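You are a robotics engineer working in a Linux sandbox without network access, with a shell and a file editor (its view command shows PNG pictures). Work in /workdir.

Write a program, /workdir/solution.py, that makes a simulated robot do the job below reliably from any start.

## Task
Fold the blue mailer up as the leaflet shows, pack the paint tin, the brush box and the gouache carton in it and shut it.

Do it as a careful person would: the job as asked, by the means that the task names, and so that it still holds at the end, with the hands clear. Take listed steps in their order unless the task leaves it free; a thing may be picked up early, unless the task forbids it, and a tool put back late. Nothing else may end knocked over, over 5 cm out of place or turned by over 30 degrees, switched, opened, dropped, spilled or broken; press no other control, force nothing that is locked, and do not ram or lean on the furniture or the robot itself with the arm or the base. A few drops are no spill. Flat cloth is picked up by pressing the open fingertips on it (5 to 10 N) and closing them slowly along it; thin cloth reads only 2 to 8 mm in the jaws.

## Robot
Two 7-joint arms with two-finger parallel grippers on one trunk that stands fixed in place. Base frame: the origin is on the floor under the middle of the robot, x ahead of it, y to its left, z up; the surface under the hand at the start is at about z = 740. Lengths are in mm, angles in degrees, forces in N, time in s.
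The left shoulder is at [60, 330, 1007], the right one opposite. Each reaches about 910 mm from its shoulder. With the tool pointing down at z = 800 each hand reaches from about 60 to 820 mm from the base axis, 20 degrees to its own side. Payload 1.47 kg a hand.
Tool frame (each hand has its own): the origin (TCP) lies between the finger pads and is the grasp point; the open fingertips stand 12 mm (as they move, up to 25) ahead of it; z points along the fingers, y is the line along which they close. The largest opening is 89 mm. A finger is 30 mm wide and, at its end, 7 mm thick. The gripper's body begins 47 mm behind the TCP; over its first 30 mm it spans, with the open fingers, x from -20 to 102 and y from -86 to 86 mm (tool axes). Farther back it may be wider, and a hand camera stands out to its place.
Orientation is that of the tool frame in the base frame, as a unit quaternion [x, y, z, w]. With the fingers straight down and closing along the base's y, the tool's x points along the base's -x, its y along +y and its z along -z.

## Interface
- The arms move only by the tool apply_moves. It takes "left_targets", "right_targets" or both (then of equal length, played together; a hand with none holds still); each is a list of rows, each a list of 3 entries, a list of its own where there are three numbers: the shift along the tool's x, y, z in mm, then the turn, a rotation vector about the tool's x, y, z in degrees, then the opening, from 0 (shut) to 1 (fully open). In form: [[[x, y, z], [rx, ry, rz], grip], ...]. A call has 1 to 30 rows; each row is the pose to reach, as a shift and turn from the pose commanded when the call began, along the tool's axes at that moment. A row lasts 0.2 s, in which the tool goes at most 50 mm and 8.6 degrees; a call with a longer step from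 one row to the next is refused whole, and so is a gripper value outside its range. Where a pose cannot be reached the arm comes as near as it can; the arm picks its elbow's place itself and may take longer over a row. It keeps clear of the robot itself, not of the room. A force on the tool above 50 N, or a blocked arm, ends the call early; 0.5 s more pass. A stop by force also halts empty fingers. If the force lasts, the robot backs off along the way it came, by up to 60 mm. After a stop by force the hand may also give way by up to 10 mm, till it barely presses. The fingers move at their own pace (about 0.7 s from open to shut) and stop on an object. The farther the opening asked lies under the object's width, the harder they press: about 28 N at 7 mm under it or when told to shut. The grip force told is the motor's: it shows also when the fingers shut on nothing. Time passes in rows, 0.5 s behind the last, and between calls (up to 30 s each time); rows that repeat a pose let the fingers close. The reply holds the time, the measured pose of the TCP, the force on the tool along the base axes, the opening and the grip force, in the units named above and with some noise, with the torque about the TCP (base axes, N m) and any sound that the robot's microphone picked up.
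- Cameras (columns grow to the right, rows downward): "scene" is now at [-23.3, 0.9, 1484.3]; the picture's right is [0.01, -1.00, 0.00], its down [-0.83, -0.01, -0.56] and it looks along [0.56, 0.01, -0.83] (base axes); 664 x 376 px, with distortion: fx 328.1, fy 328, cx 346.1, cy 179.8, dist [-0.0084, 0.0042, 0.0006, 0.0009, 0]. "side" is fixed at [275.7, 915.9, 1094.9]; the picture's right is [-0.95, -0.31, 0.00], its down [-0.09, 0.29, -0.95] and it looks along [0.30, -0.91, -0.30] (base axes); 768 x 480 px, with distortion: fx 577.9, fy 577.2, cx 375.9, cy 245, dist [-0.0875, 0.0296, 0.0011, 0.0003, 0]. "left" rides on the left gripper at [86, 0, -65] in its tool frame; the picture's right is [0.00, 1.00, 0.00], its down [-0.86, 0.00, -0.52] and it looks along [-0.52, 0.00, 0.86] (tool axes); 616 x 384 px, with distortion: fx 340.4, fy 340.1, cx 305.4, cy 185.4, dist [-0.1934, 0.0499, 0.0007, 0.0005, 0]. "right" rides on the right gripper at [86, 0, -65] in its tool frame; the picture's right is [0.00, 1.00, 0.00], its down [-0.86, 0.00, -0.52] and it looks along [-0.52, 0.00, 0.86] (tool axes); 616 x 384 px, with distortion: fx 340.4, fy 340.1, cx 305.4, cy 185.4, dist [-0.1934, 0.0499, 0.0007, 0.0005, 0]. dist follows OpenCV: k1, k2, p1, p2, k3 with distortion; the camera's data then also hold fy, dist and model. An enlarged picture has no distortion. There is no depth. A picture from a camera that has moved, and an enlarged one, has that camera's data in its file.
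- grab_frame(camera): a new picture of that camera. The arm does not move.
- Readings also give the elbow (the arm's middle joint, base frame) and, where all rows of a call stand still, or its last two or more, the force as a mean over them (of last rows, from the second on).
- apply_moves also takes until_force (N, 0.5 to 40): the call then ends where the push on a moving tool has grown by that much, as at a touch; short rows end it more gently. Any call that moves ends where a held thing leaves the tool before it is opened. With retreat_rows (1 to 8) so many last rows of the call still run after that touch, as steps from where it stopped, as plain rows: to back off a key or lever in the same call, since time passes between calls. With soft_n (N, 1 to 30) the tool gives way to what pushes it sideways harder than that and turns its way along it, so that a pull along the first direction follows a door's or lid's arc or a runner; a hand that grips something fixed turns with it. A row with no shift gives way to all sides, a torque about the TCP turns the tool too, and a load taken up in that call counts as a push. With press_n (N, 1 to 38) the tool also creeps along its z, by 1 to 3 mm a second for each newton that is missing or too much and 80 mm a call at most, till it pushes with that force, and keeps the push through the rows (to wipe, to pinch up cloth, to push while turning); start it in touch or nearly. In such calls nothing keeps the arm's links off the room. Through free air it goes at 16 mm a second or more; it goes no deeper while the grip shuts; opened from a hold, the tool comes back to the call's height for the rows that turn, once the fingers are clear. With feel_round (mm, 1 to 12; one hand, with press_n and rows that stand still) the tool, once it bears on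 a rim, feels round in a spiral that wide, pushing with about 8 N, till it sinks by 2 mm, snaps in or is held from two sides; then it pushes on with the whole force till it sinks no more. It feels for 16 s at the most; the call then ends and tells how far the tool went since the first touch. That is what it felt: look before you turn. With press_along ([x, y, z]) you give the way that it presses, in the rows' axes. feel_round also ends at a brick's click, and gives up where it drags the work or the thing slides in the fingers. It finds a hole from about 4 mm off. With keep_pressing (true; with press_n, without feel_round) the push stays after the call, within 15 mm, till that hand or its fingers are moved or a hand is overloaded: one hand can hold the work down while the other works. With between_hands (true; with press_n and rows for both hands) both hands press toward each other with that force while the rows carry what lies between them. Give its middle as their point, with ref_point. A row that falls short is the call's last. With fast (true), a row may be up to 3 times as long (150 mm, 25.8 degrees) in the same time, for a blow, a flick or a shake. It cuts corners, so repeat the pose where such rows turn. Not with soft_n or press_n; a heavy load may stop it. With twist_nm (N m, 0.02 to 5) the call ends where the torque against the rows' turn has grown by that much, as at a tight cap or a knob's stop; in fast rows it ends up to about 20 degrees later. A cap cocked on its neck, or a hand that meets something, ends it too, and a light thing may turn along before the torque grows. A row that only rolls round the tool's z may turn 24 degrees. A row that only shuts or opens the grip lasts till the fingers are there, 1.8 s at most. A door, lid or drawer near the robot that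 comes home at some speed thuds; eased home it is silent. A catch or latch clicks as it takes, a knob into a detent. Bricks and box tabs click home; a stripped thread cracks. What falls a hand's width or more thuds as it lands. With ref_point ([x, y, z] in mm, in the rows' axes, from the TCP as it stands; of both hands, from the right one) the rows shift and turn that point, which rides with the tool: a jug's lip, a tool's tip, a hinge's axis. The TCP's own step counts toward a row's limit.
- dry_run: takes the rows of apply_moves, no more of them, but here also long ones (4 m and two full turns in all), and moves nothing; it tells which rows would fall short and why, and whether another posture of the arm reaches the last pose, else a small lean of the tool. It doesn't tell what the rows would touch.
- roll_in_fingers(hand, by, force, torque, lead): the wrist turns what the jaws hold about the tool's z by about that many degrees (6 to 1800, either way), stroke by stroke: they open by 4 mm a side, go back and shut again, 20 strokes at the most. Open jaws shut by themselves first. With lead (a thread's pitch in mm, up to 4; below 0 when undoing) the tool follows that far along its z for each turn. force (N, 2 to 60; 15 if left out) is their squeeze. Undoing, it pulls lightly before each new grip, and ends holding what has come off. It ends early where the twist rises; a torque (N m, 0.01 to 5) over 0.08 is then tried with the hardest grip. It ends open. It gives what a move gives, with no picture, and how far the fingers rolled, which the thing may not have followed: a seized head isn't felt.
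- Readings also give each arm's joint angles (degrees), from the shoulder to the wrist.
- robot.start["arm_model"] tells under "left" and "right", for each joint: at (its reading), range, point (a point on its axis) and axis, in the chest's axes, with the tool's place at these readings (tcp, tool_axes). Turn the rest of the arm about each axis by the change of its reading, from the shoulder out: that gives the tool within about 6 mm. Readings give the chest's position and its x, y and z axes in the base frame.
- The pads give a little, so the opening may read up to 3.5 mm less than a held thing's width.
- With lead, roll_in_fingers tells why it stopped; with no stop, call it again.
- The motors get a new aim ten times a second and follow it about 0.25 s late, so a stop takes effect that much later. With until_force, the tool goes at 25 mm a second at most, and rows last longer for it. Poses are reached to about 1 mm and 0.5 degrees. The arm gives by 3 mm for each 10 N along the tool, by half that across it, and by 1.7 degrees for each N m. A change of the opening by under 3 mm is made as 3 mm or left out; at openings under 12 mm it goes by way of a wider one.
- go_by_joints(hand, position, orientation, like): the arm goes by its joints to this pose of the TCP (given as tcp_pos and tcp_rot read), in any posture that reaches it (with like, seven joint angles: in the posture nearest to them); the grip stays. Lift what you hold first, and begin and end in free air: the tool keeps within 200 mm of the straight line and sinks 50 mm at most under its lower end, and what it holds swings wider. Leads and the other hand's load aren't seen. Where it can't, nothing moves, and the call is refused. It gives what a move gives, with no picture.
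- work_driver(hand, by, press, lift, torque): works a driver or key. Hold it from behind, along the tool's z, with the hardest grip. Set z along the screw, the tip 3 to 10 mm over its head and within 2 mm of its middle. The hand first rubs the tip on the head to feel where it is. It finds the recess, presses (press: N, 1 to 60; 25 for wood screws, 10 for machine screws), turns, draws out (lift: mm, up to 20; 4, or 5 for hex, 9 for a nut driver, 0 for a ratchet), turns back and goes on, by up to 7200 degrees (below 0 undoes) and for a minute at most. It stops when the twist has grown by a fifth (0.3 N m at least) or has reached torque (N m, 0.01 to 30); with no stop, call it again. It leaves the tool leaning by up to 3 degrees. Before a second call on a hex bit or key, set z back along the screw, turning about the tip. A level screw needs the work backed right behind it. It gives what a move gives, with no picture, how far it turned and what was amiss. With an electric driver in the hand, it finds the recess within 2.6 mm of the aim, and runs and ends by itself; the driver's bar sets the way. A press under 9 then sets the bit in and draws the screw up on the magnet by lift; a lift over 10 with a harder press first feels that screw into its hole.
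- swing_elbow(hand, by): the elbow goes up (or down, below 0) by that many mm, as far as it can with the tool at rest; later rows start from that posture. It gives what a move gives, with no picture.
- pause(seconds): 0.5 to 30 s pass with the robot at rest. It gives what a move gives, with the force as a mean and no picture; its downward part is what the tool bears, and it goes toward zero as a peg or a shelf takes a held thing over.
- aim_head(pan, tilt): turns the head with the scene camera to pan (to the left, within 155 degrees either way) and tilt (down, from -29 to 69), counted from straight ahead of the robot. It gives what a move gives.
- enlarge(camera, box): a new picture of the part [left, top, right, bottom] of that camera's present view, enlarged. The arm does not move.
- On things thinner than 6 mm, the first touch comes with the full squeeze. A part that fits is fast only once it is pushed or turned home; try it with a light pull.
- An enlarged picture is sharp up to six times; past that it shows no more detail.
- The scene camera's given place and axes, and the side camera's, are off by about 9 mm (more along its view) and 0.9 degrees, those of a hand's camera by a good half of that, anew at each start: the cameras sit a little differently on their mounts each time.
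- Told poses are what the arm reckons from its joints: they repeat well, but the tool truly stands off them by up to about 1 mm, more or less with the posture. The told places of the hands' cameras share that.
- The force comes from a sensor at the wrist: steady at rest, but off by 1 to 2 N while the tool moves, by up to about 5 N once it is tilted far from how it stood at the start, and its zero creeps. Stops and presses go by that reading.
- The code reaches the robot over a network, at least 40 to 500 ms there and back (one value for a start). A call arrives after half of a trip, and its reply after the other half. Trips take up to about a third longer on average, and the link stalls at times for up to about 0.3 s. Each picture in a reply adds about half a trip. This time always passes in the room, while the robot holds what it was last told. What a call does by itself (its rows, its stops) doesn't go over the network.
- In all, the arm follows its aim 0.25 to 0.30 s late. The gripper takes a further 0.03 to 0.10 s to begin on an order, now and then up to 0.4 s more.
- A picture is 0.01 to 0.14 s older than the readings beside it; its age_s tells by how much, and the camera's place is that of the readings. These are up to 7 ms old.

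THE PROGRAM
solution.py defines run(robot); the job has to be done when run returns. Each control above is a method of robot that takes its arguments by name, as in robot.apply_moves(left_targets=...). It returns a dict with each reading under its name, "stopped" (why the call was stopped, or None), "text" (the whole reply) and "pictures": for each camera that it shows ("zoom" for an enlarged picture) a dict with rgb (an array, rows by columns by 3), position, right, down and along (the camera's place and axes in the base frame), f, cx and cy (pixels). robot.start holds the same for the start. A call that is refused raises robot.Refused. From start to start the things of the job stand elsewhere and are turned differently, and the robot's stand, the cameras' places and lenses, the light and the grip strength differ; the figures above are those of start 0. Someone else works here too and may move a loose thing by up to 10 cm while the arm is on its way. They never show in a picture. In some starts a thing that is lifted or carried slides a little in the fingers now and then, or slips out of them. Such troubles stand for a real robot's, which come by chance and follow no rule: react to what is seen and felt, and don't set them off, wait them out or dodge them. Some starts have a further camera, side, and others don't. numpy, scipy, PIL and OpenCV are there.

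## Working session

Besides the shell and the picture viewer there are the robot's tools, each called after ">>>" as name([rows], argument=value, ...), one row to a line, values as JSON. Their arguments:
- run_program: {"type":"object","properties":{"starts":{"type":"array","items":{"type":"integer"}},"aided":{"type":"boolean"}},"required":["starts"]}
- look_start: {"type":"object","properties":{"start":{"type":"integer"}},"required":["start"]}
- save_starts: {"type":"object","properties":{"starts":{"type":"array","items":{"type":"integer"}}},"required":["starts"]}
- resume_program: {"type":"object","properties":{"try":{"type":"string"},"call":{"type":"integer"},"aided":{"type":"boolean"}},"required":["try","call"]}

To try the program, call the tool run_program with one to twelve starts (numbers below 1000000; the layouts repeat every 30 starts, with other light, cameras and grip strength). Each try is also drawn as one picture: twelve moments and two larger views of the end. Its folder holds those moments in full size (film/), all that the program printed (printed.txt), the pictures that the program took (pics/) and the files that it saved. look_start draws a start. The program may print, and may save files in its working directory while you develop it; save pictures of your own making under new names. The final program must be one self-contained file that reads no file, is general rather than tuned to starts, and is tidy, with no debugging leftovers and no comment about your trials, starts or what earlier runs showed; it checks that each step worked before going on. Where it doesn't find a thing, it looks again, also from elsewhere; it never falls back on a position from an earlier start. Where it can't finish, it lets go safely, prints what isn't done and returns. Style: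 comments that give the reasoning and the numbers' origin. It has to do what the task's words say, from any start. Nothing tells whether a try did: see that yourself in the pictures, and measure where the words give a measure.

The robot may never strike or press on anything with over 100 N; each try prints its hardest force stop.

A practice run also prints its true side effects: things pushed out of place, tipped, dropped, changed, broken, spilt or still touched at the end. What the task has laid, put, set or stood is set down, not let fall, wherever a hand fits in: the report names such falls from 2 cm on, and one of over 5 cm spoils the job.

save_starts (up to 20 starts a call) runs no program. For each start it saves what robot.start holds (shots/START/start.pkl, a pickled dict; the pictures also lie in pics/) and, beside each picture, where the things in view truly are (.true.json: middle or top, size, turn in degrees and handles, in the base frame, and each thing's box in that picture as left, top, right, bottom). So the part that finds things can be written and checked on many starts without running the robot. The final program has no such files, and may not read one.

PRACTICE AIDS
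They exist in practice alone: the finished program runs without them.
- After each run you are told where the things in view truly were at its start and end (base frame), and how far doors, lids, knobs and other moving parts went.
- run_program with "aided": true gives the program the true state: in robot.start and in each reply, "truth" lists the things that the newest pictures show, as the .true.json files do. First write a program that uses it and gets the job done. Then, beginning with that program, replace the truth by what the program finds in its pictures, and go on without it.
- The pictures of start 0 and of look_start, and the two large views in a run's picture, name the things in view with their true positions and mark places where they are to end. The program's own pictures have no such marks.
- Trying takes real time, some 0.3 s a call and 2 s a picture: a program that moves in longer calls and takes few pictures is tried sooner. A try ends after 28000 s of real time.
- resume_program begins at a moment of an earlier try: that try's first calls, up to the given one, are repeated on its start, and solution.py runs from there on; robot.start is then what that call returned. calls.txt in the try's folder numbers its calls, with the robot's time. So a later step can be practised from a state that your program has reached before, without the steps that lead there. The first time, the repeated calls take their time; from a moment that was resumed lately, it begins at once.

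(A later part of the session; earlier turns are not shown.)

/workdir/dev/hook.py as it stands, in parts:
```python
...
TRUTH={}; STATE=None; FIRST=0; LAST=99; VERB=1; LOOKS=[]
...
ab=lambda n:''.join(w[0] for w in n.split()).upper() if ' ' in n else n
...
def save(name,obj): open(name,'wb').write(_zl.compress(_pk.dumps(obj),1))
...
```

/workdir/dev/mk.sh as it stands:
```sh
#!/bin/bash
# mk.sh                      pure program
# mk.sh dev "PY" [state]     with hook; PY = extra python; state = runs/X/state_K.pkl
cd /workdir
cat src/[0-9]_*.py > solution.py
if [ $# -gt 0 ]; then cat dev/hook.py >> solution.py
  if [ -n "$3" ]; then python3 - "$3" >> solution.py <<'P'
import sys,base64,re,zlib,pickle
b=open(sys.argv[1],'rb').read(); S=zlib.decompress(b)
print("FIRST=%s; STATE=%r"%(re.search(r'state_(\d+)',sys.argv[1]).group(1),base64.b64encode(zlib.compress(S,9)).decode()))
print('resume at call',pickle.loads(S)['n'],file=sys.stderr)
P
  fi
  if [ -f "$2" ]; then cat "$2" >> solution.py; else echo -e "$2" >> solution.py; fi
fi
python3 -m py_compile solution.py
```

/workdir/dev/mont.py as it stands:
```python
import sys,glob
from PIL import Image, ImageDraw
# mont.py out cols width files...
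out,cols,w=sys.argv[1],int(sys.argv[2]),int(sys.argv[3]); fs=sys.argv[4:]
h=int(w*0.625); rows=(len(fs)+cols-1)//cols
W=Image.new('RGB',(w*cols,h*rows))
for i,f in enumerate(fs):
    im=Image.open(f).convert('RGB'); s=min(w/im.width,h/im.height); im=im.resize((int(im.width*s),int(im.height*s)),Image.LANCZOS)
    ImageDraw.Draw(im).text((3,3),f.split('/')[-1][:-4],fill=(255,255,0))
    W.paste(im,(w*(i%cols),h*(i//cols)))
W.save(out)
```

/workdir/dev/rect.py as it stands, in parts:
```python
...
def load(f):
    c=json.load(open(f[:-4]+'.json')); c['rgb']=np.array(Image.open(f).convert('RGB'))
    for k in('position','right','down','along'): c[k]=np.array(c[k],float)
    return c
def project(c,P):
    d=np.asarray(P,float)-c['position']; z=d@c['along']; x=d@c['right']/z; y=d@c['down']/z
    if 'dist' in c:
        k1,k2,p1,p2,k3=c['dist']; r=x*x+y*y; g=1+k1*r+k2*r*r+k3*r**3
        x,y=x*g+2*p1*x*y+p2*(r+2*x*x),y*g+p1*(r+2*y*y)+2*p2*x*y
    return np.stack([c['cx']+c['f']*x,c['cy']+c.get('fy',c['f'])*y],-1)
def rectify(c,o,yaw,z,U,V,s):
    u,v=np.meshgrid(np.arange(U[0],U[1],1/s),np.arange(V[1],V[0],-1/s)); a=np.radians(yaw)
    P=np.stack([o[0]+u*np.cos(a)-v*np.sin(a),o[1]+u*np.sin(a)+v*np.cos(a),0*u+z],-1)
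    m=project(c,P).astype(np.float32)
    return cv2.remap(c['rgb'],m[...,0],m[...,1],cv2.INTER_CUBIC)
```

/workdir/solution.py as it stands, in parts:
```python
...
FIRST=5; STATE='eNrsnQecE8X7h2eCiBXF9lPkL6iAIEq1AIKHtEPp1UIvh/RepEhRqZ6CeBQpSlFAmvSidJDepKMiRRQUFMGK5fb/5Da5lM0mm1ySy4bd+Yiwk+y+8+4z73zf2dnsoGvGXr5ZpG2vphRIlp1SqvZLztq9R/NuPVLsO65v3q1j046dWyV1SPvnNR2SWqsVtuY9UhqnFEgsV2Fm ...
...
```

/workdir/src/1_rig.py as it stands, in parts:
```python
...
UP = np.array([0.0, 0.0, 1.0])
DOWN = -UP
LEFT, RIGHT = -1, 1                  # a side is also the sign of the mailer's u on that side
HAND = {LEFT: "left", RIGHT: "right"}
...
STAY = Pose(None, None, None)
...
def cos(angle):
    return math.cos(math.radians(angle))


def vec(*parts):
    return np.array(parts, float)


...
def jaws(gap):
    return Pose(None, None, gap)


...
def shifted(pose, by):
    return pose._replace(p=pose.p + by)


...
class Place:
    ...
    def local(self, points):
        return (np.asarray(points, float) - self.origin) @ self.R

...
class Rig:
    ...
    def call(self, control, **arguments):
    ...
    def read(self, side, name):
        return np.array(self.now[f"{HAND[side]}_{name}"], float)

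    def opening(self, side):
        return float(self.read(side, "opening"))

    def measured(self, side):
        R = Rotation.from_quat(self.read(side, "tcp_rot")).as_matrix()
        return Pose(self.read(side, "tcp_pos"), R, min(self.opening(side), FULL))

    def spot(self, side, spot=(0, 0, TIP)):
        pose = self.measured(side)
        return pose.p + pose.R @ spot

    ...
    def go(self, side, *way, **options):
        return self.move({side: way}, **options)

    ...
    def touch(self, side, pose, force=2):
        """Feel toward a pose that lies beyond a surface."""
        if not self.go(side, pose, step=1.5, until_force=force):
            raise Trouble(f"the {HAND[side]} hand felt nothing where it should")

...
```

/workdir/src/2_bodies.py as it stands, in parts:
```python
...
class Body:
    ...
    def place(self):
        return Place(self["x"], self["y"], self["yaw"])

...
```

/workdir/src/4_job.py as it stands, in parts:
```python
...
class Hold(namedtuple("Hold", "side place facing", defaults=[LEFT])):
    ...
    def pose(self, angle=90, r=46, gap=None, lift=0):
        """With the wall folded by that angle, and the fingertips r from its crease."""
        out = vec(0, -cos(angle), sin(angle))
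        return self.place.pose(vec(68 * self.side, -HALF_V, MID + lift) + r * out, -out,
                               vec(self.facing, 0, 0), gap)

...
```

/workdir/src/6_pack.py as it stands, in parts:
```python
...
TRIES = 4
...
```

```bash
cd /workdir; cat runs/057_start0/trace.txt | cut -c1-190 | head -5; grep -n "LIW\|RIW" runs/04[1-7]*/printed.txt | cut -c1-150 | head -8; for r in 040 047; do cat runs/${r}_start0/printed.txt | cut -c1-170 | head -24; done
```

```text
124 apply 324s |l -67,-64,48 F0,0,1 g3 |r 99,-15,102 F-0,-0,-0 g26 | BW=84 FW=88 LFE=79 RBE=84 RFE=86 RIW=63 ROW=50 RWT=49 lid=-18 @2,-3,3 0 t1
125 apply 326s |l -67,-64,48 F0,0,1 g3 |r 99,-15,102 F-0,-0,-0 g0 | BW=84 FW=88 LFE=79 RBE=84 RFE=86 RIW=63 ROW=50 RWT=49 lid=-18 @2,-3,3 0 t1
126 apply 327s |l -66,-64,47 F0,1,-1 g3 |r 97,-16,75 F1,-1,4 g0 | BW=84 FW=90 LFE=79 RBE=88 RFE=87 RIW=66 ROW=52 RWT=51 lid=-19 @1,-3,3 0 t1
127 apply 328s |l -67,-64,47 F-0,0,0 g3 |r 97,-16,75 F0,-1,1 g0 | BW=84 FW=90 LFE=79 RBE=88 RFE=87 RIW=66 ROW=51 RWT=51 lid=-19 @1,-2,3 0 t1
128 apply 330s |l -66,-64,47 F-0,1,0 g3 |r 98,-16,75 F0,-1,3 g0 | BW=84 FW=90 LFE=79 RBE=88 RFE=87 RIW=66 ROW=51 RWT=51 lid=-19 @1,-2,3 0 t1
runs/041_start0/printed.txt:1:start | FW=90 LBE=90 LFE=90 LIW=97 LOW=90 LWT=82 RFE=90 RIW=97 ROW=90 RWT=83 | [460, 150, 743] -72 t1 | l -99,-15,106 F1
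runs/041_start0/printed.txt:2:lid back | BW=87 FW=89 L=-87 LFE=90 RBE=90 RFE=90 RIW=97 ROW=90 RWT=83 TF=-1 | [460, 150, 743] -72 t1 | l -50,196,71 F0,
runs/041_start0/printed.txt:3:lid free | BW=89 FW=89 LFE=90 LIW=97 LOW=90 LWT=82 RBE=90 RFE=90 RIW=97 ROW=90 RWT=83 | [460, 151, 743] -72 t1 | l -50,8
runs/041_start0/printed.txt:5:over | BW=89 FW=89 LFE=90 LIW=97 LOW=90 LWT=82 RBE=90 RFE=90 RIW=97 ROW=90 RWT=83 | [460, 150, 741] -72 t0 | r 0,0,38 F0
runs/041_start0/printed.txt:6:down stopped in row 8 (right hand): | BW=89 FW=89 LBE=90 LFE=90 LIW=97 LOW=90 RBE=90 RFE=90 RIW=97 ROW=90 RWT=83 | [460,
runs/041_start0/printed.txt:7:out | BW=89 FW=89 L=-51 LFE=90 LIW=97 LOW=90 LWT=82 RFE=90 RIW=97 ROW=90 RWT=83 | [460, 150, 741] -72 t0 | r -1,-1,120 F
runs/041_start0/printed.txt:9:in | BW=89 FW=89 LFE=90 LIW=97 LOW=90 LWT=82 RBE=90 RFE=90 RIW=97 ROW=90 RWT=83 | [460, 150, 741] -72 t0 | r -0,-38,7 F-
runs/041_start0/printed.txt:10:shoved | BW=89 FW=89 LBE=90 LFE=90 LIW=97 LOW=90 RBE=90 RFE=90 RIW=97 ROW=90 RWT=83 | [462, 151, 744] -72 t3 | r 0,6,7 
start | BW=88 FW=90 L=-13 RBE=90 RFE=90 RIW=97 RLW=-1 ROW=90 RWT=83 | [489, 271, 742] -110 t1 | l -46,-62,47 F0,-0,0 | r 99,-15,13 F0,-1,-0
carried | BW=88 FW=89 L=-13 LBE=-38 LWT=1 RFE=90 RIW=97 ROW=90 RWT=83 | [459, 150, 742] -72 t0 | l -45,-62,47 F1,-0,1
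[9.6, -15.8, 15.8, 145.4, 5.3, 49.7, 129.4]
[-42.7, -25.8, -0.2, 166.7, 44.2, 69.5, 127.6]
pinch g=2.7/25N | BW=88 FW=89 L=-13 LWT=1 RBE=90 RFE=90 RIW=97 ROW=90 RWT=83 | [459, 151, 742] -72 t1 | l -224,-100,106 F-0,0,-0 | r 45,-61,47 F-1,-0,-1
ear -1 | BW=88 FW=89 LBE=-38 LFE=142 LWT=1 RBE=90 RFE=90 RIW=97 ROW=90 RWT=83 | [459, 151, 742] -72 t1 | l -72,-19,13 F-1,2,0 | r 45,-61,47 F-0,-1,-1
rel | BW=88 FW=89 LFE=84 LWT=1 RBE=90 RFE=90 RIW=97 ROW=90 RWT=83 | [459, 151, 742] -72 t1 | l -204,-23,46 F-1,1,0 | r 45,-61,47 F-0,-0,-0
ear 1 | BW=88 FW=89 LBE=139 LFE=84 LWT=1 RBE=90 RFE=90 RIW=97 ROW=90 RWT=83 | [460, 151, 743] -72 t1 | l -72,19,13 F-1,-0,-0 | r 45,-61,47 F0,1,-0
rel | FW=89 LBE=82 LFE=84 LWT=1 RBE=90 RFE=90 RIW=97 ROW=90 RWT=83 | [460, 151, 742] -72 t1 | l -204,23,46 F-1,1,-0 | r 45,-61,47 F-0,-0,-0
under | BW=88 FW=89 LFE=84 LWT=1 RBE=90 RFE=90 RIW=97 ROW=90 RWT=83 | [460, 150, 751] -72 t5 | l -237,-15,7 F-1,1,-0 | r 50,-61,53 F0,-0,-1
down | BW=88 FW=89 LFE=83 LIW=4 LOW=8 LWT=4 RBE=90 RFE=90 RIW=97 ROW=90 RWT=83 | [459, 151, 743] -72 t1 | l -237,-15,7 F-1,1,-1 | r 46,-61,48 F2,-1,0
up | FW=89 LFE=89 LIW=6 LOW=85 LWT=6 RBE=90 RFE=90 RIW=97 ROW=90 RWT=83 | [460, 151, 743] -72 t1 | l -108,-15,125 F-1,1,0 | r 45,-61,48 F0,-1,-1
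over | FW=89 LBE=89 LFE=89 LIW=11 LOW=88 LWT=81 RFE=90 RIW=97 ROW=90 RWT=83 | [460, 151, 743] -72 t1 | l -96,-15,68 F0,-0,3 | r 45,-61,47 F-0,0,-1
down | FW=89 LBE=89 LFE=90 LIW=40 LOW=89 LWT=98 RBE=90 RFE=90 RIW=97 ROW=90 RWT=83 | [460, 151, 743] -72 t1 | l -99,-15,26 F1,1,2 | r 45,-61,47 F-0,-1,-2
sq g=9.7/2N | FW=89 LBE=90 LFE=90 LIW=104 LOW=90 LWT=77 RBE=90 RFE=90 RIW=97 ROW=90 RWT=83 | [460, 150, 743] -72 t1 | l -99,-15,25 F-2,0,0 | r 46,-61,48 F2,-1,-1
   STOP stopped in row 5 (left hand): the held thing left the tool; the commanded pose is now the measured one
push g=10.0/2N | FW=90 LBE=90 LFE=90 LIW=98 LOW=90 LWT=82 RBE=90 RFE=90 RIW=97 ROW=90 RWT=83 | [460, 150, 743] -72 t1 | l -100,-15,17 F-1,1,0 | r 46,-61,48 F2,-1,-1
free | FW=90 LBE=90 LFE=90 LIW=97 LOW=90 LWT=82 RFE=90 RIW=97 ROW=90 RWT=83 | [460, 150, 743] -72 t1 | l -99,-16,106 F1,0,1 | r 46,-61,47 F-0,-0,-1
[-64.8, -47.3, 74.2, 142.7, 51.2, 64.9, 173.3]
held | L=11 TF=69 LW=103 RW=172 -0,-1,1 -90 t0 | l -111,-15,69 F-1,-5,12 g=0.0/22N | r 55,45,141 F0,1,-1 g=8.1/28N
free | L=7 LW=103 RW=104 -0,-1,1 -90 t0 | l -111,-14,69 F-1,-3,11 g=0.0/22N | r 169,30,136 F1,1,-1 g=45.9/0N
   J [-9, -4, 14, 148, 34, 40, 66] [38, 27, 12, 72, -5, 81, 140] [193.0, -209.1, 1243.9]
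(108, 77, 44) | L=18 TF=80 LW=103 RW=103 0,1,1 -90 t0 | l -112,-13,69 F-1,-3,11 g=0.0/22N | r 15,10,177 F-0,0,0 g=58.1/0N
(120, 86, 42) | L=29 TF=89 LW=103 RW=103 0,1,1 -90 t0 | l -112,-13,69 F-1,-2,11 g=0.0/22N | r 15,-7,152 F-0,-1,1 g=58.1/0N
(135, 98, 38) | L=42 TF=100 LW=103 RW=103 0,1,1 -90 t0 | l -111,-13,69 F-1,-3,12 g=0.0/23N | r 15,-16,122 F1,-1,3 g=58.9/2N
(142, 106, 35) | L=49 TF=107 LW=103 RW=103 0,1,1 -90 t0 | l -111,-13,69 F-1,-2,11 g=0.0/22N | r 14,-16,110 F0,-1,5 g=59.1/4N
(150, 111, 30) | L=57 TF=115 LW=103 RW=103 0,1,1 -90 t0 | l -112,-12,69 F-1,-3,13 g=0.0/21N | r 14,-16,100 F0,-2,5 g=60.5/5N
(158, 108, 23) | L=64 TF=115 LW=103 RW=103 0,1,1 -90 t0 | l -112,-12,69 F-1,-3,13 g=0.0/22N | r 14,-20,92 F-0,-1,6 g=60.5/7N
(163, 62) | L=69 TF=104 LW=103 RW=103 0,1,1 -90 t0 | l -111,-12,69 F-1,-2,12 g=0.0/22N | r 14,-26,89 F0,-1,5 g=58.9/4N
   STOP stopped in row 3 (right hand): the held thing left the tool; the commanded pose is now the measured one
(170, 78) | L=78 TF=100 LW=103 RW=103 0,1,1 -90 t0 | l -111,-12,69 F-1,-2,12 g=0.0/22N | r 14,-43,83 F0,2,2 g=57.5/1N
(178, 85) | L=87 TF=93 LW=103 RW=103 0,1,1 -90 t0 | l -111,-12,69 F-1,-2,12 g=0.0/22N | r 15,-52,72 F0,1,1 g=57.5/1N
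(180, 85, 3) | L=90 TF=89 LW=103 RW=103 0,1,1 -90 t0 | l -111,-12,69 F-1,-2,12 g=0.0/22N | r 15,-52,67 F1,0,4 g=57.5/1N
(180, 85, 6) | L=91 TF=89 LW=103 RW=103 0,1,1 -90 t0 | l -111,-12,69 F-1,-2,12 g=0.0/21N | r 15,-51,66 F2,1,5 g=58.1/2N
let go | L=91 TF=88 LW=103 RW=103 0,1,1 -90 t0 | l -111,-12,69 F-1,-2,12 g=0.0/22N | r 14,-52,139 F1,0,-1 g=57.2/0N
later | L=91 TF=89 LW=103 RW=103 0,1,1 -90 t0 | l -111,-12,69 F-1,-1,12 g=0.0/22N | r 15,-52,139 F0,-0,-1 g=57.2/0N
```

```bash
cd /workdir; sed -n 88,112p runs/040_start0/solution.py | cut -c1-220; tail -12 runs/040_start0/calls.txt; ls runs/040_start0/
```

```text
        return s.last
    def go(s,h,*way,**kw): return s.move(**{h:list(way)},**kw)
    def joints(s,h,p,R,like=None):
        if like is None: like=s.arm[h].ik(p,R)
        kw={} if like is None else {'like':[float(x) for x in like]}
        s.last=s.r.go_by_joints(hand=h,position=[float(x) for x in p],orientation=[float(x) for x in Rot.from_matrix(R).as_quat()],**kw)
        s.cmd[h]=(np.array(p,float),R); s.notes()
    def notes(s):
        for l in s.last['text'].split('\n'):
            if ('hardest press' in l and l!=getattr(s,'hp','')) or 'sound' in l or 'hear' in l or 'click' in l: print('   NOTE',l[:150],s.last['time_s'])
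            if 'hardest press' in l: s.hp=l
    def press(s,h,n=15,along=None,rows=4):
        d=s.cmd[h][1].T@(DOWN if along is None else along)
        return s.go(h,*[(None,None)]*rows,press_n=n,keep_pressing=True,press_along=[float(x) for x in d])
    def truth(s): return {t['name'].replace('blue mailer ',''):t for t in s.last.get('truth',[])}
    def angles(s):
        T=s.truth(); m=T.get('blue mailer')
        ab=lambda n:''.join(w[0] for w in n.split()).upper()
        return ' '.join(sorted(f"{ab(n)}={t['now']:.0f}" for n,t in T.items() if 'now' in t and abs(t['now'])>0.6))+(f" | {[int(x) for x in m['centre']]} {m['yaw']:.0f} t{m['tilt']}" if m else '')
    def zoom(s,cam,P,half):
        c=s.r.start['pictures'].get(cam) if cam in('side',) and cam in s.r.start.get('pictures',{}) else None
        if c is None: c=s.r.grab_frame(camera=cam)['pictures'][cam]
        d=np.asarray(P,float)-c['position']; z=d@c['along']; x=c['cx']+c['f']*(d@c['right'])/z; y=c['cy']+c['f']*(d@c['down'])/z
        H,W=c['rgb'].shape[:2]; w=min(half*c['f']/z,W/2); hh=w*H/W
        x=np.clip(x,w,W-w); y=np.clip(y,hh,H-hh)
85 223.0 s apply_moves
86 227.4 s apply_moves
87 231.0 s apply_moves
88 232.6 s apply_moves
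89 234.2 s apply_moves
90 236.4 s apply_moves
91 238.4 s apply_moves
92 240.2 s apply_moves
93 242.2 s apply_moves
94 243.8 s apply_moves
95 244.9 s apply_moves
96 246.3 s apply_moves
calls.txt
film
film.png
printed.txt
solution.py
```

```bash
cd /workdir; cat > /tmp/x.py <<'P'
def A(): return ' '.join(f"{ab(n)}={TRUTH[n]['now']:.1f}" for n in ('back wall','right outer wall','right wall top','right inner wall','right back ear','right front ear'))
def exp(job):
    rig=job.rig; side=RIGHT; place=job.box.place
    for s in HAND: rig.told[s]=rig.measured(s)
    rig.told[LEFT]=rig.told[LEFT]._replace(gap=0); rig.told[RIGHT]=rig.told[RIGHT]._replace(gap=10)
    def rp(t): rig.call('grab_frame',camera='scene'); print(t,place.local(rig.spot(side)),place.R.T@rig.read(side,'force'),rig.opening(side),rig.now['right_grip_force'],A())
    rp('start')
    rig.go(side,jaws(6),STAY,STAY); rp('sq')
    for i in range(4): rig.go(side,shifted(rig.told[side],1.5*DOWN),STAY,STAY); rp(i)
    rig.go(side,jaws(27)); rp('open'); rig.go(side,shifted(rig.told[side],85*UP)); rp('up')
STEPS=[('x',exp)]; FIRST=0; TRIES=1
P
dev/mk.sh dev /tmp/x.py runs/056_start0/state_5.pkl
```

```text
resume at call 123
```

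>>> resume_program(try="056_start0", call=135, aided=true)

```text
start 0: the program ran to its end; ended at 332 s after 15 calls; force stops 0; side effects: kit mailer front is still touched; picture: runs/058_start0/film.png
truly, at the start (base frame, mm): blue mailer middle [510.0, 226.0, 741.0], turned -120.0 degrees; paint tin middle [546.0, -226.0, 757.0], turned -57.0 degrees; blue mailer inside top [514.0, 224.0, 743.0], turned -120.0 degrees; brush box middle [480.0, -268.0, 757.0], turned -57.0 degrees; gouache carton middle [424.0, -304.0, 757.0], turned -57.0 degrees; blue mailer right front ear middle [365.0, 163.0, 741.0], turned to -0.0 degrees (shut 90.0, open 0.0); blue mailer right outer wall middle [441.0, 107.0, 741.0], turned to 0.0 degrees (shut 90.0, open 0.0); blue mailer right wall top middle [422.0, 74.0, 741.0], turned to 0.0 degrees (shut 90.0, open 0.0); blue mailer front wall middle [427.0, 274.0, 741.0], turned to 0.0 degrees (shut 90.0, open 0.0); goods board middle [487.0, -264.0, 744.0], turned -57.0 degrees; blue mailer right inner wall middle [404.0, 42.0, 741.0], turned to 0.0 degrees (shut 90.0, open 0.0); blue mailer right back ear middle [529.0, 69.0, 741.0], turned to 0.0 degrees (shut 90.0, open 0.0); blue mailer back wall middle [594.0, 178.0, 741.0], turned to -0.0 degrees (shut 90.0, open 0.0); blue mailer left front ear middle [492.0, 384.0, 741.0], turned to -0.0 degrees (shut 90.0, open 0.0); blue mailer left outer wall middle [579.0, 346.0, 741.0], turned to 0.0 degrees (shut 90.0, open 0.0); blue mailer right lid wing middle [617.0, 29.0, 741.0], turned to 0.0 degrees (shut 90.0, open 0.0)
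truly, at the end (base frame, mm): blue mailer middle [475.0, 301.0, 743.0], turned -112.0 degrees; paint tin middle [546.0, -226.0, 757.0], turned -57.0 degrees; blue mailer inside top [479.0, 299.0, 744.0], turned -112.0 degrees; brush box middle [480.0, -268.0, 757.0], turned -57.0 degrees; gouache carton middle [424.0, -304.0, 757.0], turned -57.0 degrees; blue mailer right wall top middle [439.0, 207.0, 813.0], turned to 71.0 degrees (shut 90.0, open 0.0); blue mailer left front ear middle [482.0, 411.0, 778.0], turned to 79.0 degrees (shut 90.0, open 0.0); blue mailer front wall middle [418.0, 324.0, 779.0], turned to 88.4 degrees (shut 90.0, open 0.0); blue mailer right inner wall middle [440.0, 211.0, 780.0], turned to 108.1 degrees (shut 90.0, open 0.0); blue mailer right outer wall middle [437.0, 204.0, 778.0], turned to 89.9 degrees (shut 90.0, open 0.0); blue mailer right front ear middle [406.0, 220.0, 778.0], turned to 89.6 degrees (shut 90.0, open 0.0); blue mailer right back ear middle [473.0, 193.0, 778.0], turned to 89.6 degrees (shut 90.0, open 0.0); blue mailer right lid wing middle [520.0, 155.0, 864.0], turned to 0.1 degrees (shut 90.0, open 0.0); blue mailer left back ear middle [550.0, 383.0, 778.0], turned to 80.1 degrees (shut 90.0, open 0.0); blue mailer left outer wall middle [527.0, 428.0, 743.0], turned to 0.5 degrees (shut 90.0, open 0.0); blue mailer left wall top middle [541.0, 464.0, 744.0], turned to -0.0 degrees (shut 90.0, open 0.0)
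truly, parts that move: blue mailer right front ear turns from 90 (shut) to 0 (open) degrees: -0 at the start, -0 to 138.6 on the way, 89.6 at the end; blue mailer right outer wall turns from 90 (shut) to 0 (open) degrees: 0 at the start, 0 to 90.3 on the way, 89.9 at the end; blue mailer right wall top turns from 90 (shut) to 0 (open) degrees: 0 at the start, 0 to 88.6 on the way, 71 at the end; blue mailer front wall turns from 90 (shut) to 0 (open) degrees: 0 at the start, 0 to 89.5 on the way, 88.4 at the end; blue mailer right inner wall turns from 90 (shut) to 0 (open) degrees: 0 at the start, 0 to 110.6 on the way, 108.1 at the end; blue mailer right back ear turns from 90 (shut) to 0 (open) degrees: 0 at the start, -27.8 to 142.2 on the way, 89.6 at the end; blue mailer back wall turns from 90 (shut) to 0 (open) degrees: -0 at the start, -0 to 84.5 on the way, 84 at the end; blue mailer left front ear turns from 90 (shut) to 0 (open) degrees: -0 at the start, -0 to 79.3 on the way, 79 at the end
start [ 99.8 -14.2  26. ] [ 1.7 -0.4  2.3] 12.4 9.0 BW=84.1 ROW=89.7 RWT=69.6 RIW=106.8 RBE=89.5 RFE=89.6
sq [100.3 -13.9  25.5] [ 3.  -0.2  2.9] 9.2 20.3 BW=84.1 ROW=90.2 RWT=69.4 RIW=110.6 RBE=89.8 RFE=89.7
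0 [100.  -14.   25.2] [ 3.7 -0.6  4.3] 9.2 20.7 BW=84.1 ROW=90.3 RWT=69.4 RIW=110.6 RBE=89.9 RFE=89.8
1 [ 99.9 -14.   25.1] [ 4.8 -0.9  6. ] 9.2 20.7 BW=84.1 ROW=90.3 RWT=69.5 RIW=110.5 RBE=89.9 RFE=89.9
2 [ 99.7 -13.9  24.9] [ 5.8 -1.2  7.1] 9.2 20.7 BW=84.1 ROW=90.3 RWT=69.6 RIW=110.4 RBE=89.9 RFE=89.9
3 [ 99.4 -14.1  24.7] [ 7.6 -1.8 10.1] 9.2 21.0 BW=84.1 ROW=90.3 RWT=69.7 RIW=110.3 RBE=90.0 RFE=90.0
open [ 99.7 -14.4  18.4] [ 0.4 -0.3 -0.5] 27.3 0.2 BW=84.0 ROW=89.9 RWT=70.7 RIW=108.4 RBE=89.6 RFE=89.6
up [ 98.7 -14.4 103.3] [ 0.4 -0.2 -0.5] 27.3 0.2 BW=84.0 ROW=89.9 RWT=71.0 RIW=108.1 RBE=89.6 RFE=89.6
== 0 x n=138 t=331 
The mailer is folded, packed and shut.
BW=84 FW=88 LBE=80 LFE=79 RBE=90 RFE=90 RIW=108 ROW=90 RWT=71 lid=-18
```

```bash
cd /workdir; cat > /tmp/x.py <<'P'
def A(): return ' '.join(f"{ab(n)}={TRUTH[n]['now']:.1f}" for n in ('back wall','right outer wall','right wall top','right inner wall','right back ear','right front ear'))
def exp(job):
    rig=job.rig; side=RIGHT; place=job.box.place
    for s in HAND: rig.told[s]=rig.measured(s)
    rig.told[LEFT]=rig.told[LEFT]._replace(gap=0); rig.told[RIGHT]=rig.told[RIGHT]._replace(gap=10)
    def rp(t): rig.call('grab_frame',camera='scene'); print(t,place.local(rig.spot(side)),place.R.T@rig.read(side,'force'),rig.opening(side),rig.now['right_grip_force'],A())
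    rp('start')
    rig.go(side,jaws(6),STAY,STAY); rp('sq')
    rig.go(side,jaws(27)); rp('open'); rig.go(side,shifted(rig.told[side],70*UP)); rp('up')
    P=lambda w: place.pose((96,-5,w),DOWN,vec(0,-1,0),0)
    rig.go(side,jaws(0)); rig.go(side,P(80),STAY); rig.touch(side,P(60)); rp('touch')
    for i in range(6): rig.go(side,shifted(rig.told[side],1.5*DOWN),STAY,STAY); rp(i)
    rig.go(side,P(90),STAY); rp('free')
STEPS=[('x',exp)]; FIRST=0; TRIES=1
P
dev/mk.sh dev /tmp/x.py runs/056_start0/state_5.pkl
```

```text
resume at call 123
```

>>> resume_program(try="056_start0", call=135, aided=true)

```text
start 0: the program ran to its end; ended at 341 s after 25 calls; force stops 0; side effects: kit mailer front is still touched; picture: runs/059_start0/film.png
truly, at the start (base frame, mm): blue mailer middle [510.0, 226.0, 741.0], turned -120.0 degrees; paint tin middle [546.0, -226.0, 757.0], turned -57.0 degrees; blue mailer inside top [514.0, 224.0, 743.0], turned -120.0 degrees; brush box middle [480.0, -268.0, 757.0], turned -57.0 degrees; gouache carton middle [424.0, -304.0, 757.0], turned -57.0 degrees; blue mailer right front ear middle [365.0, 163.0, 741.0], turned to -0.0 degrees (shut 90.0, open 0.0); blue mailer right outer wall middle [441.0, 107.0, 741.0], turned to 0.0 degrees (shut 90.0, open 0.0); blue mailer right wall top middle [422.0, 74.0, 741.0], turned to 0.0 degrees (shut 90.0, open 0.0); blue mailer front wall middle [427.0, 274.0, 741.0], turned to 0.0 degrees (shut 90.0, open 0.0); goods board middle [487.0, -264.0, 744.0], turned -57.0 degrees; blue mailer right inner wall middle [404.0, 42.0, 741.0], turned to 0.0 degrees (shut 90.0, open 0.0); blue mailer right back ear middle [529.0, 69.0, 741.0], turned to 0.0 degrees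 (shut 90.0, open 0.0); blue mailer back wall middle [594.0, 178.0, 741.0], turned to -0.0 degrees (shut 90.0, open 0.0); blue mailer left front ear middle [492.0, 384.0, 741.0], turned to -0.0 degrees (shut 90.0, open 0.0); blue mailer left outer wall middle [579.0, 346.0, 741.0], turned to 0.0 degrees (shut 90.0, open 0.0); blue mailer right lid wing middle [617.0, 29.0, 741.0], turned to 0.0 degrees (shut 90.0, open 0.0)
truly, at the end (base frame, mm): blue mailer middle [475.0, 300.0, 743.0], turned -112.0 degrees; paint tin middle [546.0, -226.0, 757.0], turned -57.0 degrees; blue mailer inside top [479.0, 299.0, 744.0], turned -112.0 degrees; brush box middle [480.0, -268.0, 757.0], turned -57.0 degrees; gouache carton middle [424.0, -304.0, 757.0], turned -57.0 degrees; blue mailer right inner wall middle [435.0, 195.0, 813.0], turned to 65.2 degrees (shut 90.0, open 0.0); blue mailer left front ear middle [483.0, 411.0, 778.0], turned to 79.0 degrees (shut 90.0, open 0.0); blue mailer right wall top middle [422.0, 165.0, 800.0], turned to 47.1 degrees (shut 90.0, open 0.0); blue mailer front wall middle [418.0, 324.0, 779.0], turned to 88.2 degrees (shut 90.0, open 0.0); blue mailer right front ear middle [405.0, 219.0, 778.0], turned to 85.6 degrees (shut 90.0, open 0.0); blue mailer right back ear middle [472.0, 191.0, 778.0], turned to 83.7 degrees (shut 90.0, open 0.0); blue mailer right outer wall middle [429.0, 184.0, 770.0], turned to 51.4 degrees (shut 90.0, open 0.0); blue mailer right lid wing middle [521.0, 155.0, 864.0], turned to 0.1 degrees (shut 90.0, open 0.0); blue mailer left back ear middle [550.0, 383.0, 778.0], turned to 80.1 degrees (shut 90.0, open 0.0); blue mailer left outer wall middle [527.0, 428.0, 743.0], turned to 0.5 degrees (shut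 90.0, open 0.0); blue mailer lid middle [565.0, 264.0, 864.0], turned to -18.4 degrees (shut 90.0, open 0.0)
truly, parts that move: blue mailer right front ear turns from 90 (shut) to 0 (open) degrees: -0 at the start, -0 to 90 on the way, 85.6 at the end; blue mailer right outer wall turns from 90 (shut) to 0 (open) degrees: 0 at the start, 0 to 90.3 on the way, 51.4 at the end; blue mailer right wall top turns from 90 (shut) to 0 (open) degrees: 0 at the start, 0 to 69.6 on the way, 47.1 at the end; blue mailer front wall turns from 90 (shut) to 0 (open) degrees: 0 at the start, 0 to 89.2 on the way, 88.2 at the end; blue mailer right inner wall turns from 90 (shut) to 0 (open) degrees: 0 at the start, 0 to 110.6 on the way, 65.2 at the end; blue mailer right back ear turns from 90 (shut) to 0 (open) degrees: 0 at the start, 0 to 90 on the way, 83.7 at the end; blue mailer back wall turns from 90 (shut) to 0 (open) degrees: -0 at the start, -0 to 84.1 on the way, 84.1 at the end; blue mailer left front ear turns from 90 (shut) to 0 (open) degrees: -0 at the start, -0 to 79 on the way, 79 at the end
start [ 99.8 -14.2  26. ] [ 1.7 -0.4  2.3] 12.4 9.0 BW=84.1 ROW=89.7 RWT=69.6 RIW=106.8 RBE=89.5 RFE=89.6
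sq [100.3 -13.9  25.5] [ 3.1 -0.2  3.1] 9.2 20.3 BW=84.1 ROW=90.2 RWT=69.4 RIW=110.6 RBE=89.8 RFE=89.8
open [101.  -14.   25.3] [ 0.6 -0.3 -0.6] 27.3 0.1 BW=84.1 ROW=89.9 RWT=69.3 RIW=109.5 RBE=89.6 RFE=89.6
up [ 98.7 -14.2  95.6] [ 0.3 -0.1 -0.5] 27.3 0.2 BW=84.1 ROW=89.9 RWT=69.3 RIW=109.5 RBE=89.6 RFE=89.6
touch [95.  -5.5 76.1] [ 1.1 -0.2  0.4] 0.0 20.6 BW=84.1 ROW=89.9 RWT=69.3 RIW=109.4 RBE=89.6 RFE=89.6
0 [94.8 -5.6 75.6] [ 1.3 -0.3  2.3] 0.0 20.6 BW=84.1 ROW=89.9 RWT=69.3 RIW=109.4 RBE=89.6 RFE=89.6
1 [94.9 -5.8 75.5] [ 1.8 -0.5  2.7] 0.0 20.8 BW=84.1 ROW=89.9 RWT=69.3 RIW=109.3 RBE=89.6 RFE=89.6
2 [94.7 -6.  74.9] [ 2.  -0.8  4.3] 0.0 20.3 BW=84.1 ROW=90.1 RWT=69.1 RIW=109.5 RBE=89.7 RFE=89.7
3 [94.6 -6.2 74.5] [ 2.3 -1.1  6. ] 0.0 20.1 BW=84.1 ROW=90.2 RWT=69.1 RIW=109.5 RBE=89.8 RFE=89.8
4 [94.2 -6.3 74. ] [ 2.8 -1.1  7.3] 0.0 20.6 BW=84.1 ROW=90.3 RWT=69.0 RIW=109.6 RBE=89.9 RFE=89.9
5 [93.8 -6.4 73.5] [ 3.6 -1.4  9. ] 0.0 20.5 BW=84.1 ROW=90.3 RWT=68.7 RIW=109.8 RBE=90.0 RFE=90.0
free [96.3 -4.3 90. ] [ 0.3 -0.2 -1.1] 0.0 20.7 BW=84.1 ROW=51.4 RWT=47.1 RIW=65.2 RBE=83.7 RFE=85.6
== 0 x n=148 t=341 
The mailer is folded, packed and shut.
BW=84 FW=88 LBE=80 LFE=79 RBE=84 RFE=86 RIW=65 ROW=51 RWT=47 lid=-18
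```

```bash
cd /workdir; cat > /tmp/x.py <<'P'
def A(): 
    a,b,c=[TRUTH['right '+n]['now'] for n in ('outer wall','wall top','inner wall')]
    return f"BW={TRUTH['back wall']['now']} {a} {b} {c} u={102.5+69.5*cos(a)+6.7*cos(a+b)+67*cos(a+b+c):.1f}"
def exp(job):
    rig=job.rig; side=RIGHT; place=job.box.place
    for s in HAND: rig.told[s]=rig.measured(s)
    rig.told[LEFT]=rig.told[LEFT]._replace(gap=0); rig.told[RIGHT]=rig.told[RIGHT]._replace(gap=10)
    def rp(t): rig.call('grab_frame',camera='scene'); print(t,place.local(rig.spot(side)),place.R.T@rig.read(side,'force'),rig.opening(side),rig.now['right_grip_force'],A())
    rig.go(side,jaws(6),STAY,STAY); rp('sq')
    rig.go(side,jaws(9.5)); rp('relax')
    for i in range(5): rig.go(side,shifted(rig.told[side],3*DOWN),STAY,step=1.5); rp(i)
    rig.go(side,jaws(27)); rp('open'); rig.go(side,shifted(rig.told[side],80*UP)); rp('up')
STEPS=[('x',exp)]; FIRST=0; TRIES=1
P
dev/mk.sh dev /tmp/x.py runs/056_start0/state_5.pkl
```

```text
resume at call 123
```

>>> resume_program(try="056_start0", call=135, aided=true)

```text
start 0: the program ran to its end; ended at 336 s after 18 calls; force stops 0; side effects: kit mailer front is still touched; picture: runs/060_start0/film.png
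truly, at the start (base frame, mm): blue mailer middle [510.0, 226.0, 741.0], turned -120.0 degrees; paint tin middle [546.0, -226.0, 757.0], turned -57.0 degrees; blue mailer inside top [514.0, 224.0, 743.0], turned -120.0 degrees; brush box middle [480.0, -268.0, 757.0], turned -57.0 degrees; gouache carton middle [424.0, -304.0, 757.0], turned -57.0 degrees; blue mailer right front ear middle [365.0, 163.0, 741.0], turned to -0.0 degrees (shut 90.0, open 0.0); blue mailer right outer wall middle [441.0, 107.0, 741.0], turned to 0.0 degrees (shut 90.0, open 0.0); blue mailer right wall top middle [422.0, 74.0, 741.0], turned to 0.0 degrees (shut 90.0, open 0.0); blue mailer front wall middle [427.0, 274.0, 741.0], turned to 0.0 degrees (shut 90.0, open 0.0); goods board middle [487.0, -264.0, 744.0], turned -57.0 degrees; blue mailer right inner wall middle [404.0, 42.0, 741.0], turned to 0.0 degrees (shut 90.0, open 0.0); blue mailer right back ear middle [529.0, 69.0, 741.0], turned to 0.0 degrees (shut 90.0, open 0.0); blue mailer back wall middle [594.0, 178.0, 741.0], turned to -0.0 degrees (shut 90.0, open 0.0); blue mailer left front ear middle [492.0, 384.0, 741.0], turned to -0.0 degrees (shut 90.0, open 0.0); blue mailer left outer wall middle [579.0, 346.0, 741.0], turned to 0.0 degrees (shut 90.0, open 0.0); blue mailer right lid wing middle [617.0, 29.0, 741.0], turned to 0.0 degrees (shut 90.0, open 0.0)
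truly, at the end (base frame, mm): blue mailer middle [475.0, 300.0, 744.0], turned -112.0 degrees; paint tin middle [546.0, -226.0, 757.0], turned -57.0 degrees; blue mailer inside top [479.0, 299.0, 745.0], turned -112.0 degrees; brush box middle [480.0, -268.0, 757.0], turned -57.0 degrees; gouache carton middle [424.0, -304.0, 757.0], turned -57.0 degrees; blue mailer right inner wall middle [435.0, 196.0, 814.0], turned to 65.0 degrees (shut 90.0, open 0.0); blue mailer left front ear middle [482.0, 411.0, 778.0], turned to 79.0 degrees (shut 90.0, open 0.0); blue mailer right wall top middle [422.0, 165.0, 802.0], turned to 48.5 degrees (shut 90.0, open 0.0); blue mailer front wall middle [418.0, 324.0, 779.0], turned to 88.4 degrees (shut 90.0, open 0.0); blue mailer right front ear middle [405.0, 219.0, 779.0], turned to 85.7 degrees (shut 90.0, open 0.0); blue mailer right outer wall middle [429.0, 184.0, 771.0], turned to 51.2 degrees (shut 90.0, open 0.0); blue mailer right back ear middle [473.0, 191.0, 779.0], turned to 83.7 degrees (shut 90.0, open 0.0); blue mailer right lid wing middle [521.0, 156.0, 866.0], turned to 0.1 degrees (shut 90.0, open 0.0); blue mailer left back ear middle [550.0, 383.0, 778.0], turned to 80.1 degrees (shut 90.0, open 0.0); blue mailer left outer wall middle [527.0, 428.0, 743.0], turned to 0.6 degrees (shut 90.0, open 0.0); blue mailer left wall top middle [541.0, 463.0, 743.0], turned to -0.0 degrees (shut 90.0, open 0.0)
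truly, parts that move: blue mailer right front ear turns from 90 (shut) to 0 (open) degrees: -0 at the start, -0 to 89.8 on the way, 85.7 at the end; blue mailer right outer wall turns from 90 (shut) to 0 (open) degrees: 0 at the start, 0 to 90.2 on the way, 51.2 at the end; blue mailer right wall top turns from 90 (shut) to 0 (open) degrees: 0 at the start, 0 to 69.6 on the way, 48.5 at the end; blue mailer front wall turns from 90 (shut) to 0 (open) degrees: 0 at the start, 0 to 89.8 on the way, 88.4 at the end; blue mailer right inner wall turns from 90 (shut) to 0 (open) degrees: 0 at the start, 0 to 110.8 on the way, 65 at the end; blue mailer right back ear turns from 90 (shut) to 0 (open) degrees: 0 at the start, 0 to 89.8 on the way, 83.7 at the end; blue mailer back wall turns from 90 (shut) to 0 (open) degrees: -0 at the start, -0 to 84.1 on the way, 84 at the end; blue mailer left front ear turns from 90 (shut) to 0 (open) degrees: -0 at the start, -0 to 79 on the way, 79 at the end
sq [100.3 -13.9  25.5] [ 2.7 -0.5  3. ] 9.2 19.9 BW=84.1 90.2 69.2 110.8 u=96.2
relax [101.  -14.   25.2] [ 0.6 -0.2 -0.4] 10.5 3.4 BW=84.0 89.9 69.2 109.7 u=95.0
0 [ 99.8 -14.5  23.9] [ 4.2 -0.5  4. ] 10.5 3.5 BW=84.0 90.1 69.0 109.9 u=95.0
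1 [ 99.2 -14.4  22. ] [ 3.8 -0.8  4.3] 10.5 4.5 BW=84.0 90.1 68.9 110.1 u=95.1
2 [ 99.  -14.1  19.7] [ 3.9 -0.9  4.6] 10.5 3.9 BW=84.0 90.1 69.0 110.0 u=95.1
3 [ 99.2 -13.9  16.7] [ 3.4 -0.2  4.9] 10.5 4.3 BW=84.0 90.0 69.2 109.8 u=95.1
4 [ 99.  -14.   14.5] [ 3.5 -0.1  5. ] 10.5 3.7 BW=84.0 90.0 69.1 109.9 u=95.1
open [100.  -14.1  15. ] [-0.4 -0.8 -0.2] 27.3 0.5 BW=84.0 89.3 69.4 100.1 u=84.1
up [ 99.8 -14.9  89. ] [ 0.5 -0.4 -1. ] 27.3 0.1 BW=84.0 51.2 48.5 65.0 u=80.3
== 0 x n=141 t=336 
The mailer is folded, packed and shut.
BW=84 FW=88 LBE=80 LFE=79 RBE=84 RFE=86 RIW=65 ROW=51 RWT=48 lid=-18
```

```bash
cd /workdir; cat dev/rect.py | head -30; ls runs/004_start0/pics | head -40; ls view
```

```text
import json,numpy as np,cv2
from PIL import Image
def load(f):
    c=json.load(open(f[:-4]+'.json')); c['rgb']=np.array(Image.open(f).convert('RGB'))
    for k in('position','right','down','along'): c[k]=np.array(c[k],float)
    return c
def project(c,P):
    d=np.asarray(P,float)-c['position']; z=d@c['along']; x=d@c['right']/z; y=d@c['down']/z
    if 'dist' in c:
        k1,k2,p1,p2,k3=c['dist']; r=x*x+y*y; g=1+k1*r+k2*r*r+k3*r**3
        x,y=x*g+2*p1*x*y+p2*(r+2*x*x),y*g+p1*(r+2*y*y)+2*p2*x*y
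    return np.stack([c['cx']+c['f']*x,c['cy']+c.get('fy',c['f'])*y],-1)
def rectify(c,o,yaw,z,U,V,s):
    u,v=np.meshgrid(np.arange(U[0],U[1],1/s),np.arange(V[1],V[0],-1/s)); a=np.radians(yaw)
    P=np.stack([o[0]+u*np.cos(a)-v*np.sin(a),o[1]+u*np.sin(a)+v*np.cos(a),0*u+z],-1)
    m=project(c,P).astype(np.float32)
    return cv2.remap(c['rgb'],m[...,0],m[...,1],cv2.INTER_CUBIC)
000_left.json
000_left.png
000_right.json
000_right.png
000_scene.json
000_scene.png
000_side.json
000_side.png
004_zoom.json
004_zoom.png
006_zoom.json
006_zoom.png
009_zoom.json
009_zoom.png
010_zoom.json
010_zoom.png
014_zoom.json
014_zoom.png
016_zoom.json
016_zoom.png
018_zoom.json
018_zoom.png
019_zoom.json
019_zoom.png
024_left.json
024_left.png
026_left.json
026_left.png
029_left.json
029_left.png
031_left.json
031_left.png
034_left.json
034_left.png
036_left.json
036_left.png
leaf.png
m.png
r.png
scenes0.png
scenes1.png
scenes2.png
z.png
```

```bash
cd /workdir; ls runs/005_start4/pics | grep png | tr '\n' ' '; cat > /tmp/t.py <<'P'
exec(open('/workdir/dev/rect.py').read())
import glob
ims=[]
for f in sorted(glob.glob('/workdir/runs/004_start0/pics/*_left.png'))[1:]:
    c=load(f); 
    for U in ((70,130),(-130,-70)):
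        P=np.array([[510+U[0]*-0.5,226+U[0]*-0.866,743]]); m=project(c,P)[0]
        if 40<m[0]<570 and 40<m[1]<300: print(f,U,m,np.linalg.norm(P[0]-c['position'])); ims.append(rectify(c,(510,226),-120,743,U,(-70,70),5))
Image.fromarray(np.hstack(ims)).save('/workdir/view/m.png')
P
python3 /tmp/t.py
```

```text
000_left.png 000_right.png 000_scene.png 000_side.png 003_left.png 005_zoom.png 006_zoom.png 007_zoom.png 008_zoom.png 009_zoom.png 010_zoom.png 011_zoom.png 012_zoom.png 013_zoom.png /workdir/runs/004_start0/pics/024_left.png (70, 130) [274.92174963 124.71170213] 394.72578887121125
/workdir/runs/004_start0/pics/024_left.png (-130, -70) [423.22939055 210.91714198] 415.31491714119784
/workdir/runs/004_start0/pics/026_left.png (70, 130) [434.60765973 170.49440607] 233.09263480427694
/workdir/runs/004_start0/pics/029_left.png (-130, -70) [318.79765095 139.83479038] 222.85364793962876
/workdir/runs/004_start0/pics/031_left.png (-130, -70) [330.88088074 137.166183  ] 223.18094542321487
```

View /workdir/view/m.png

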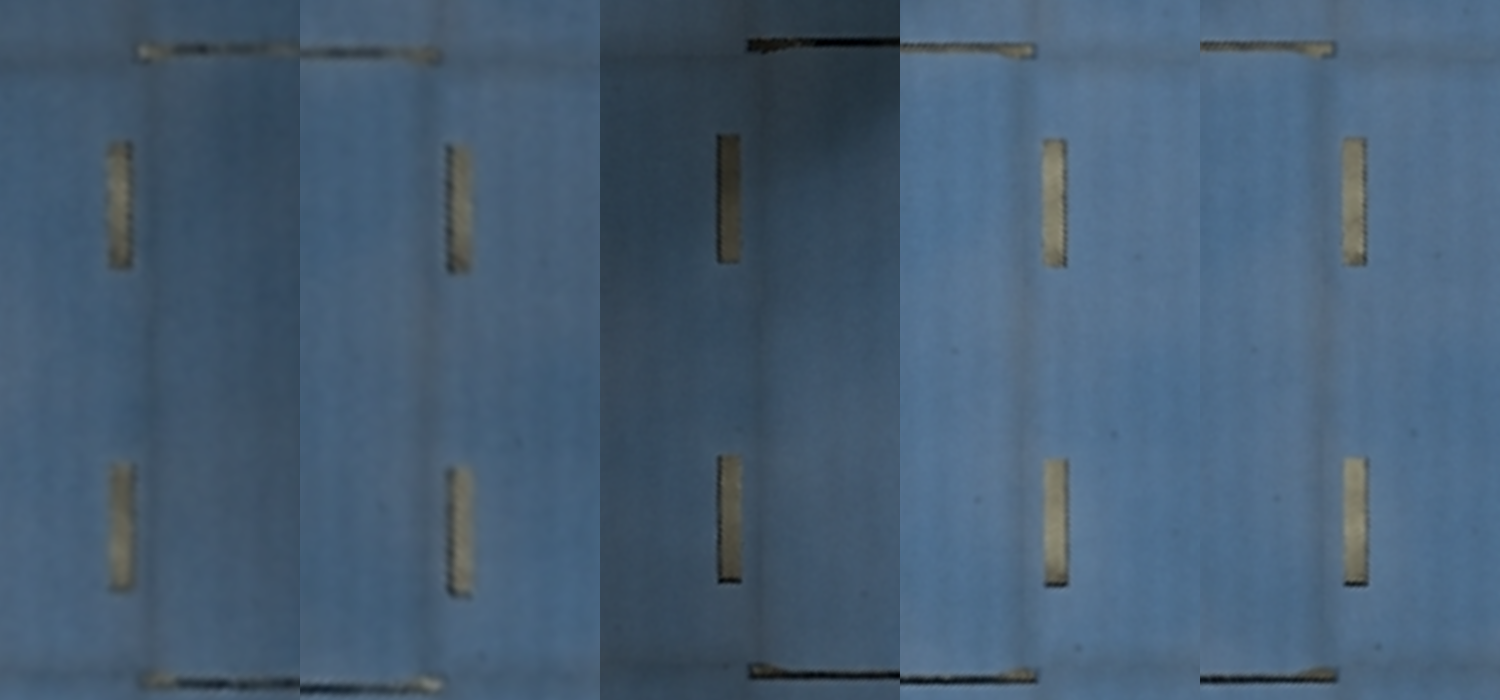

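```bash
cd /workdir; p=runs/004_start0/pics; python3 dev/mont.py view/m.png 4 420 $p/004_zoom.png $p/006_zoom.png $p/009_zoom.png $p/010_zoom.png $p/014_zoom.png $p/016_zoom.png $p/018_zoom.png $p/019_zoom.png
```

```text
(no output)
```

View /workdir/view/m.png

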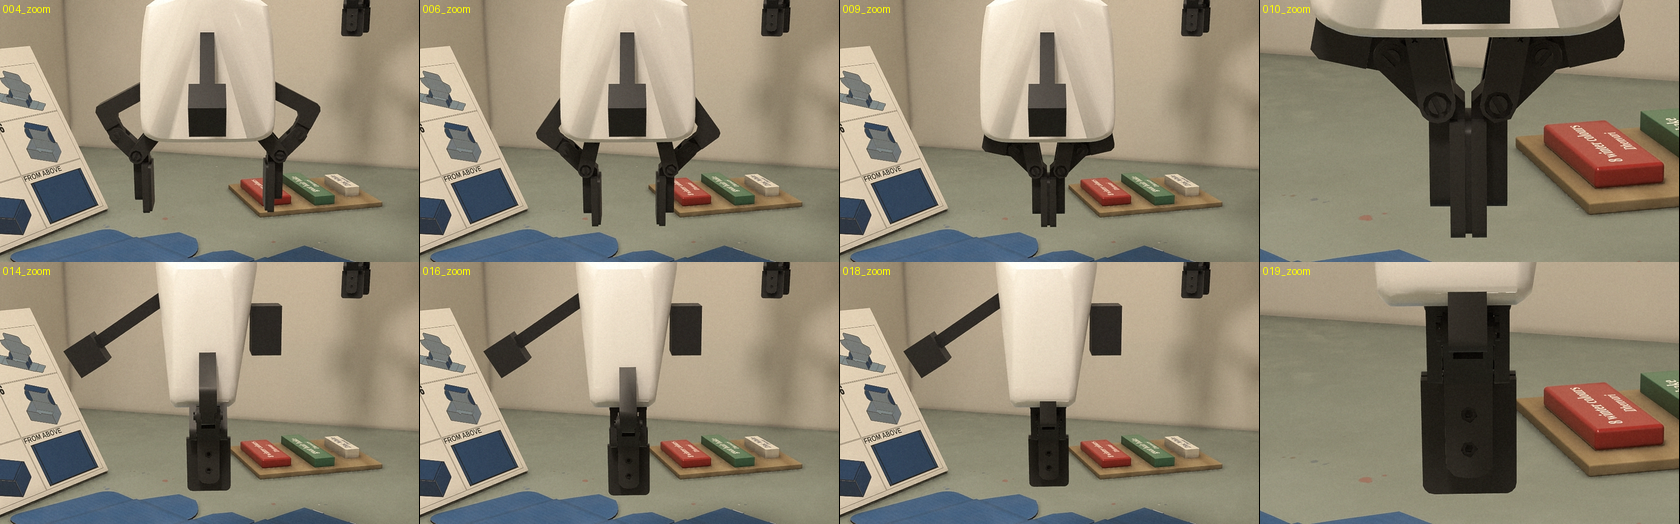

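```bash
cd /workdir; sed -i 's/rig.go(side,jaws(9.5)); rp/rig.go(side,jaws(8.2)); rp/; s/for i in range(5): rig.go(side,shifted(rig.told\[side\],3\*DOWN)/for i in range(6): rig.go(side,shifted(rig.told[side],3.5*DOWN)/' /tmp/x.py; sed -i 's/rig.go(side,jaws(6),STAY,STAY); rp/rig.go(side,jaws(5),STAY,STAY); rp/' /tmp/x.py; dev/mk.sh dev /tmp/x.py runs/056_start0/state_5.pkl
```

```text
resume at call 123
```

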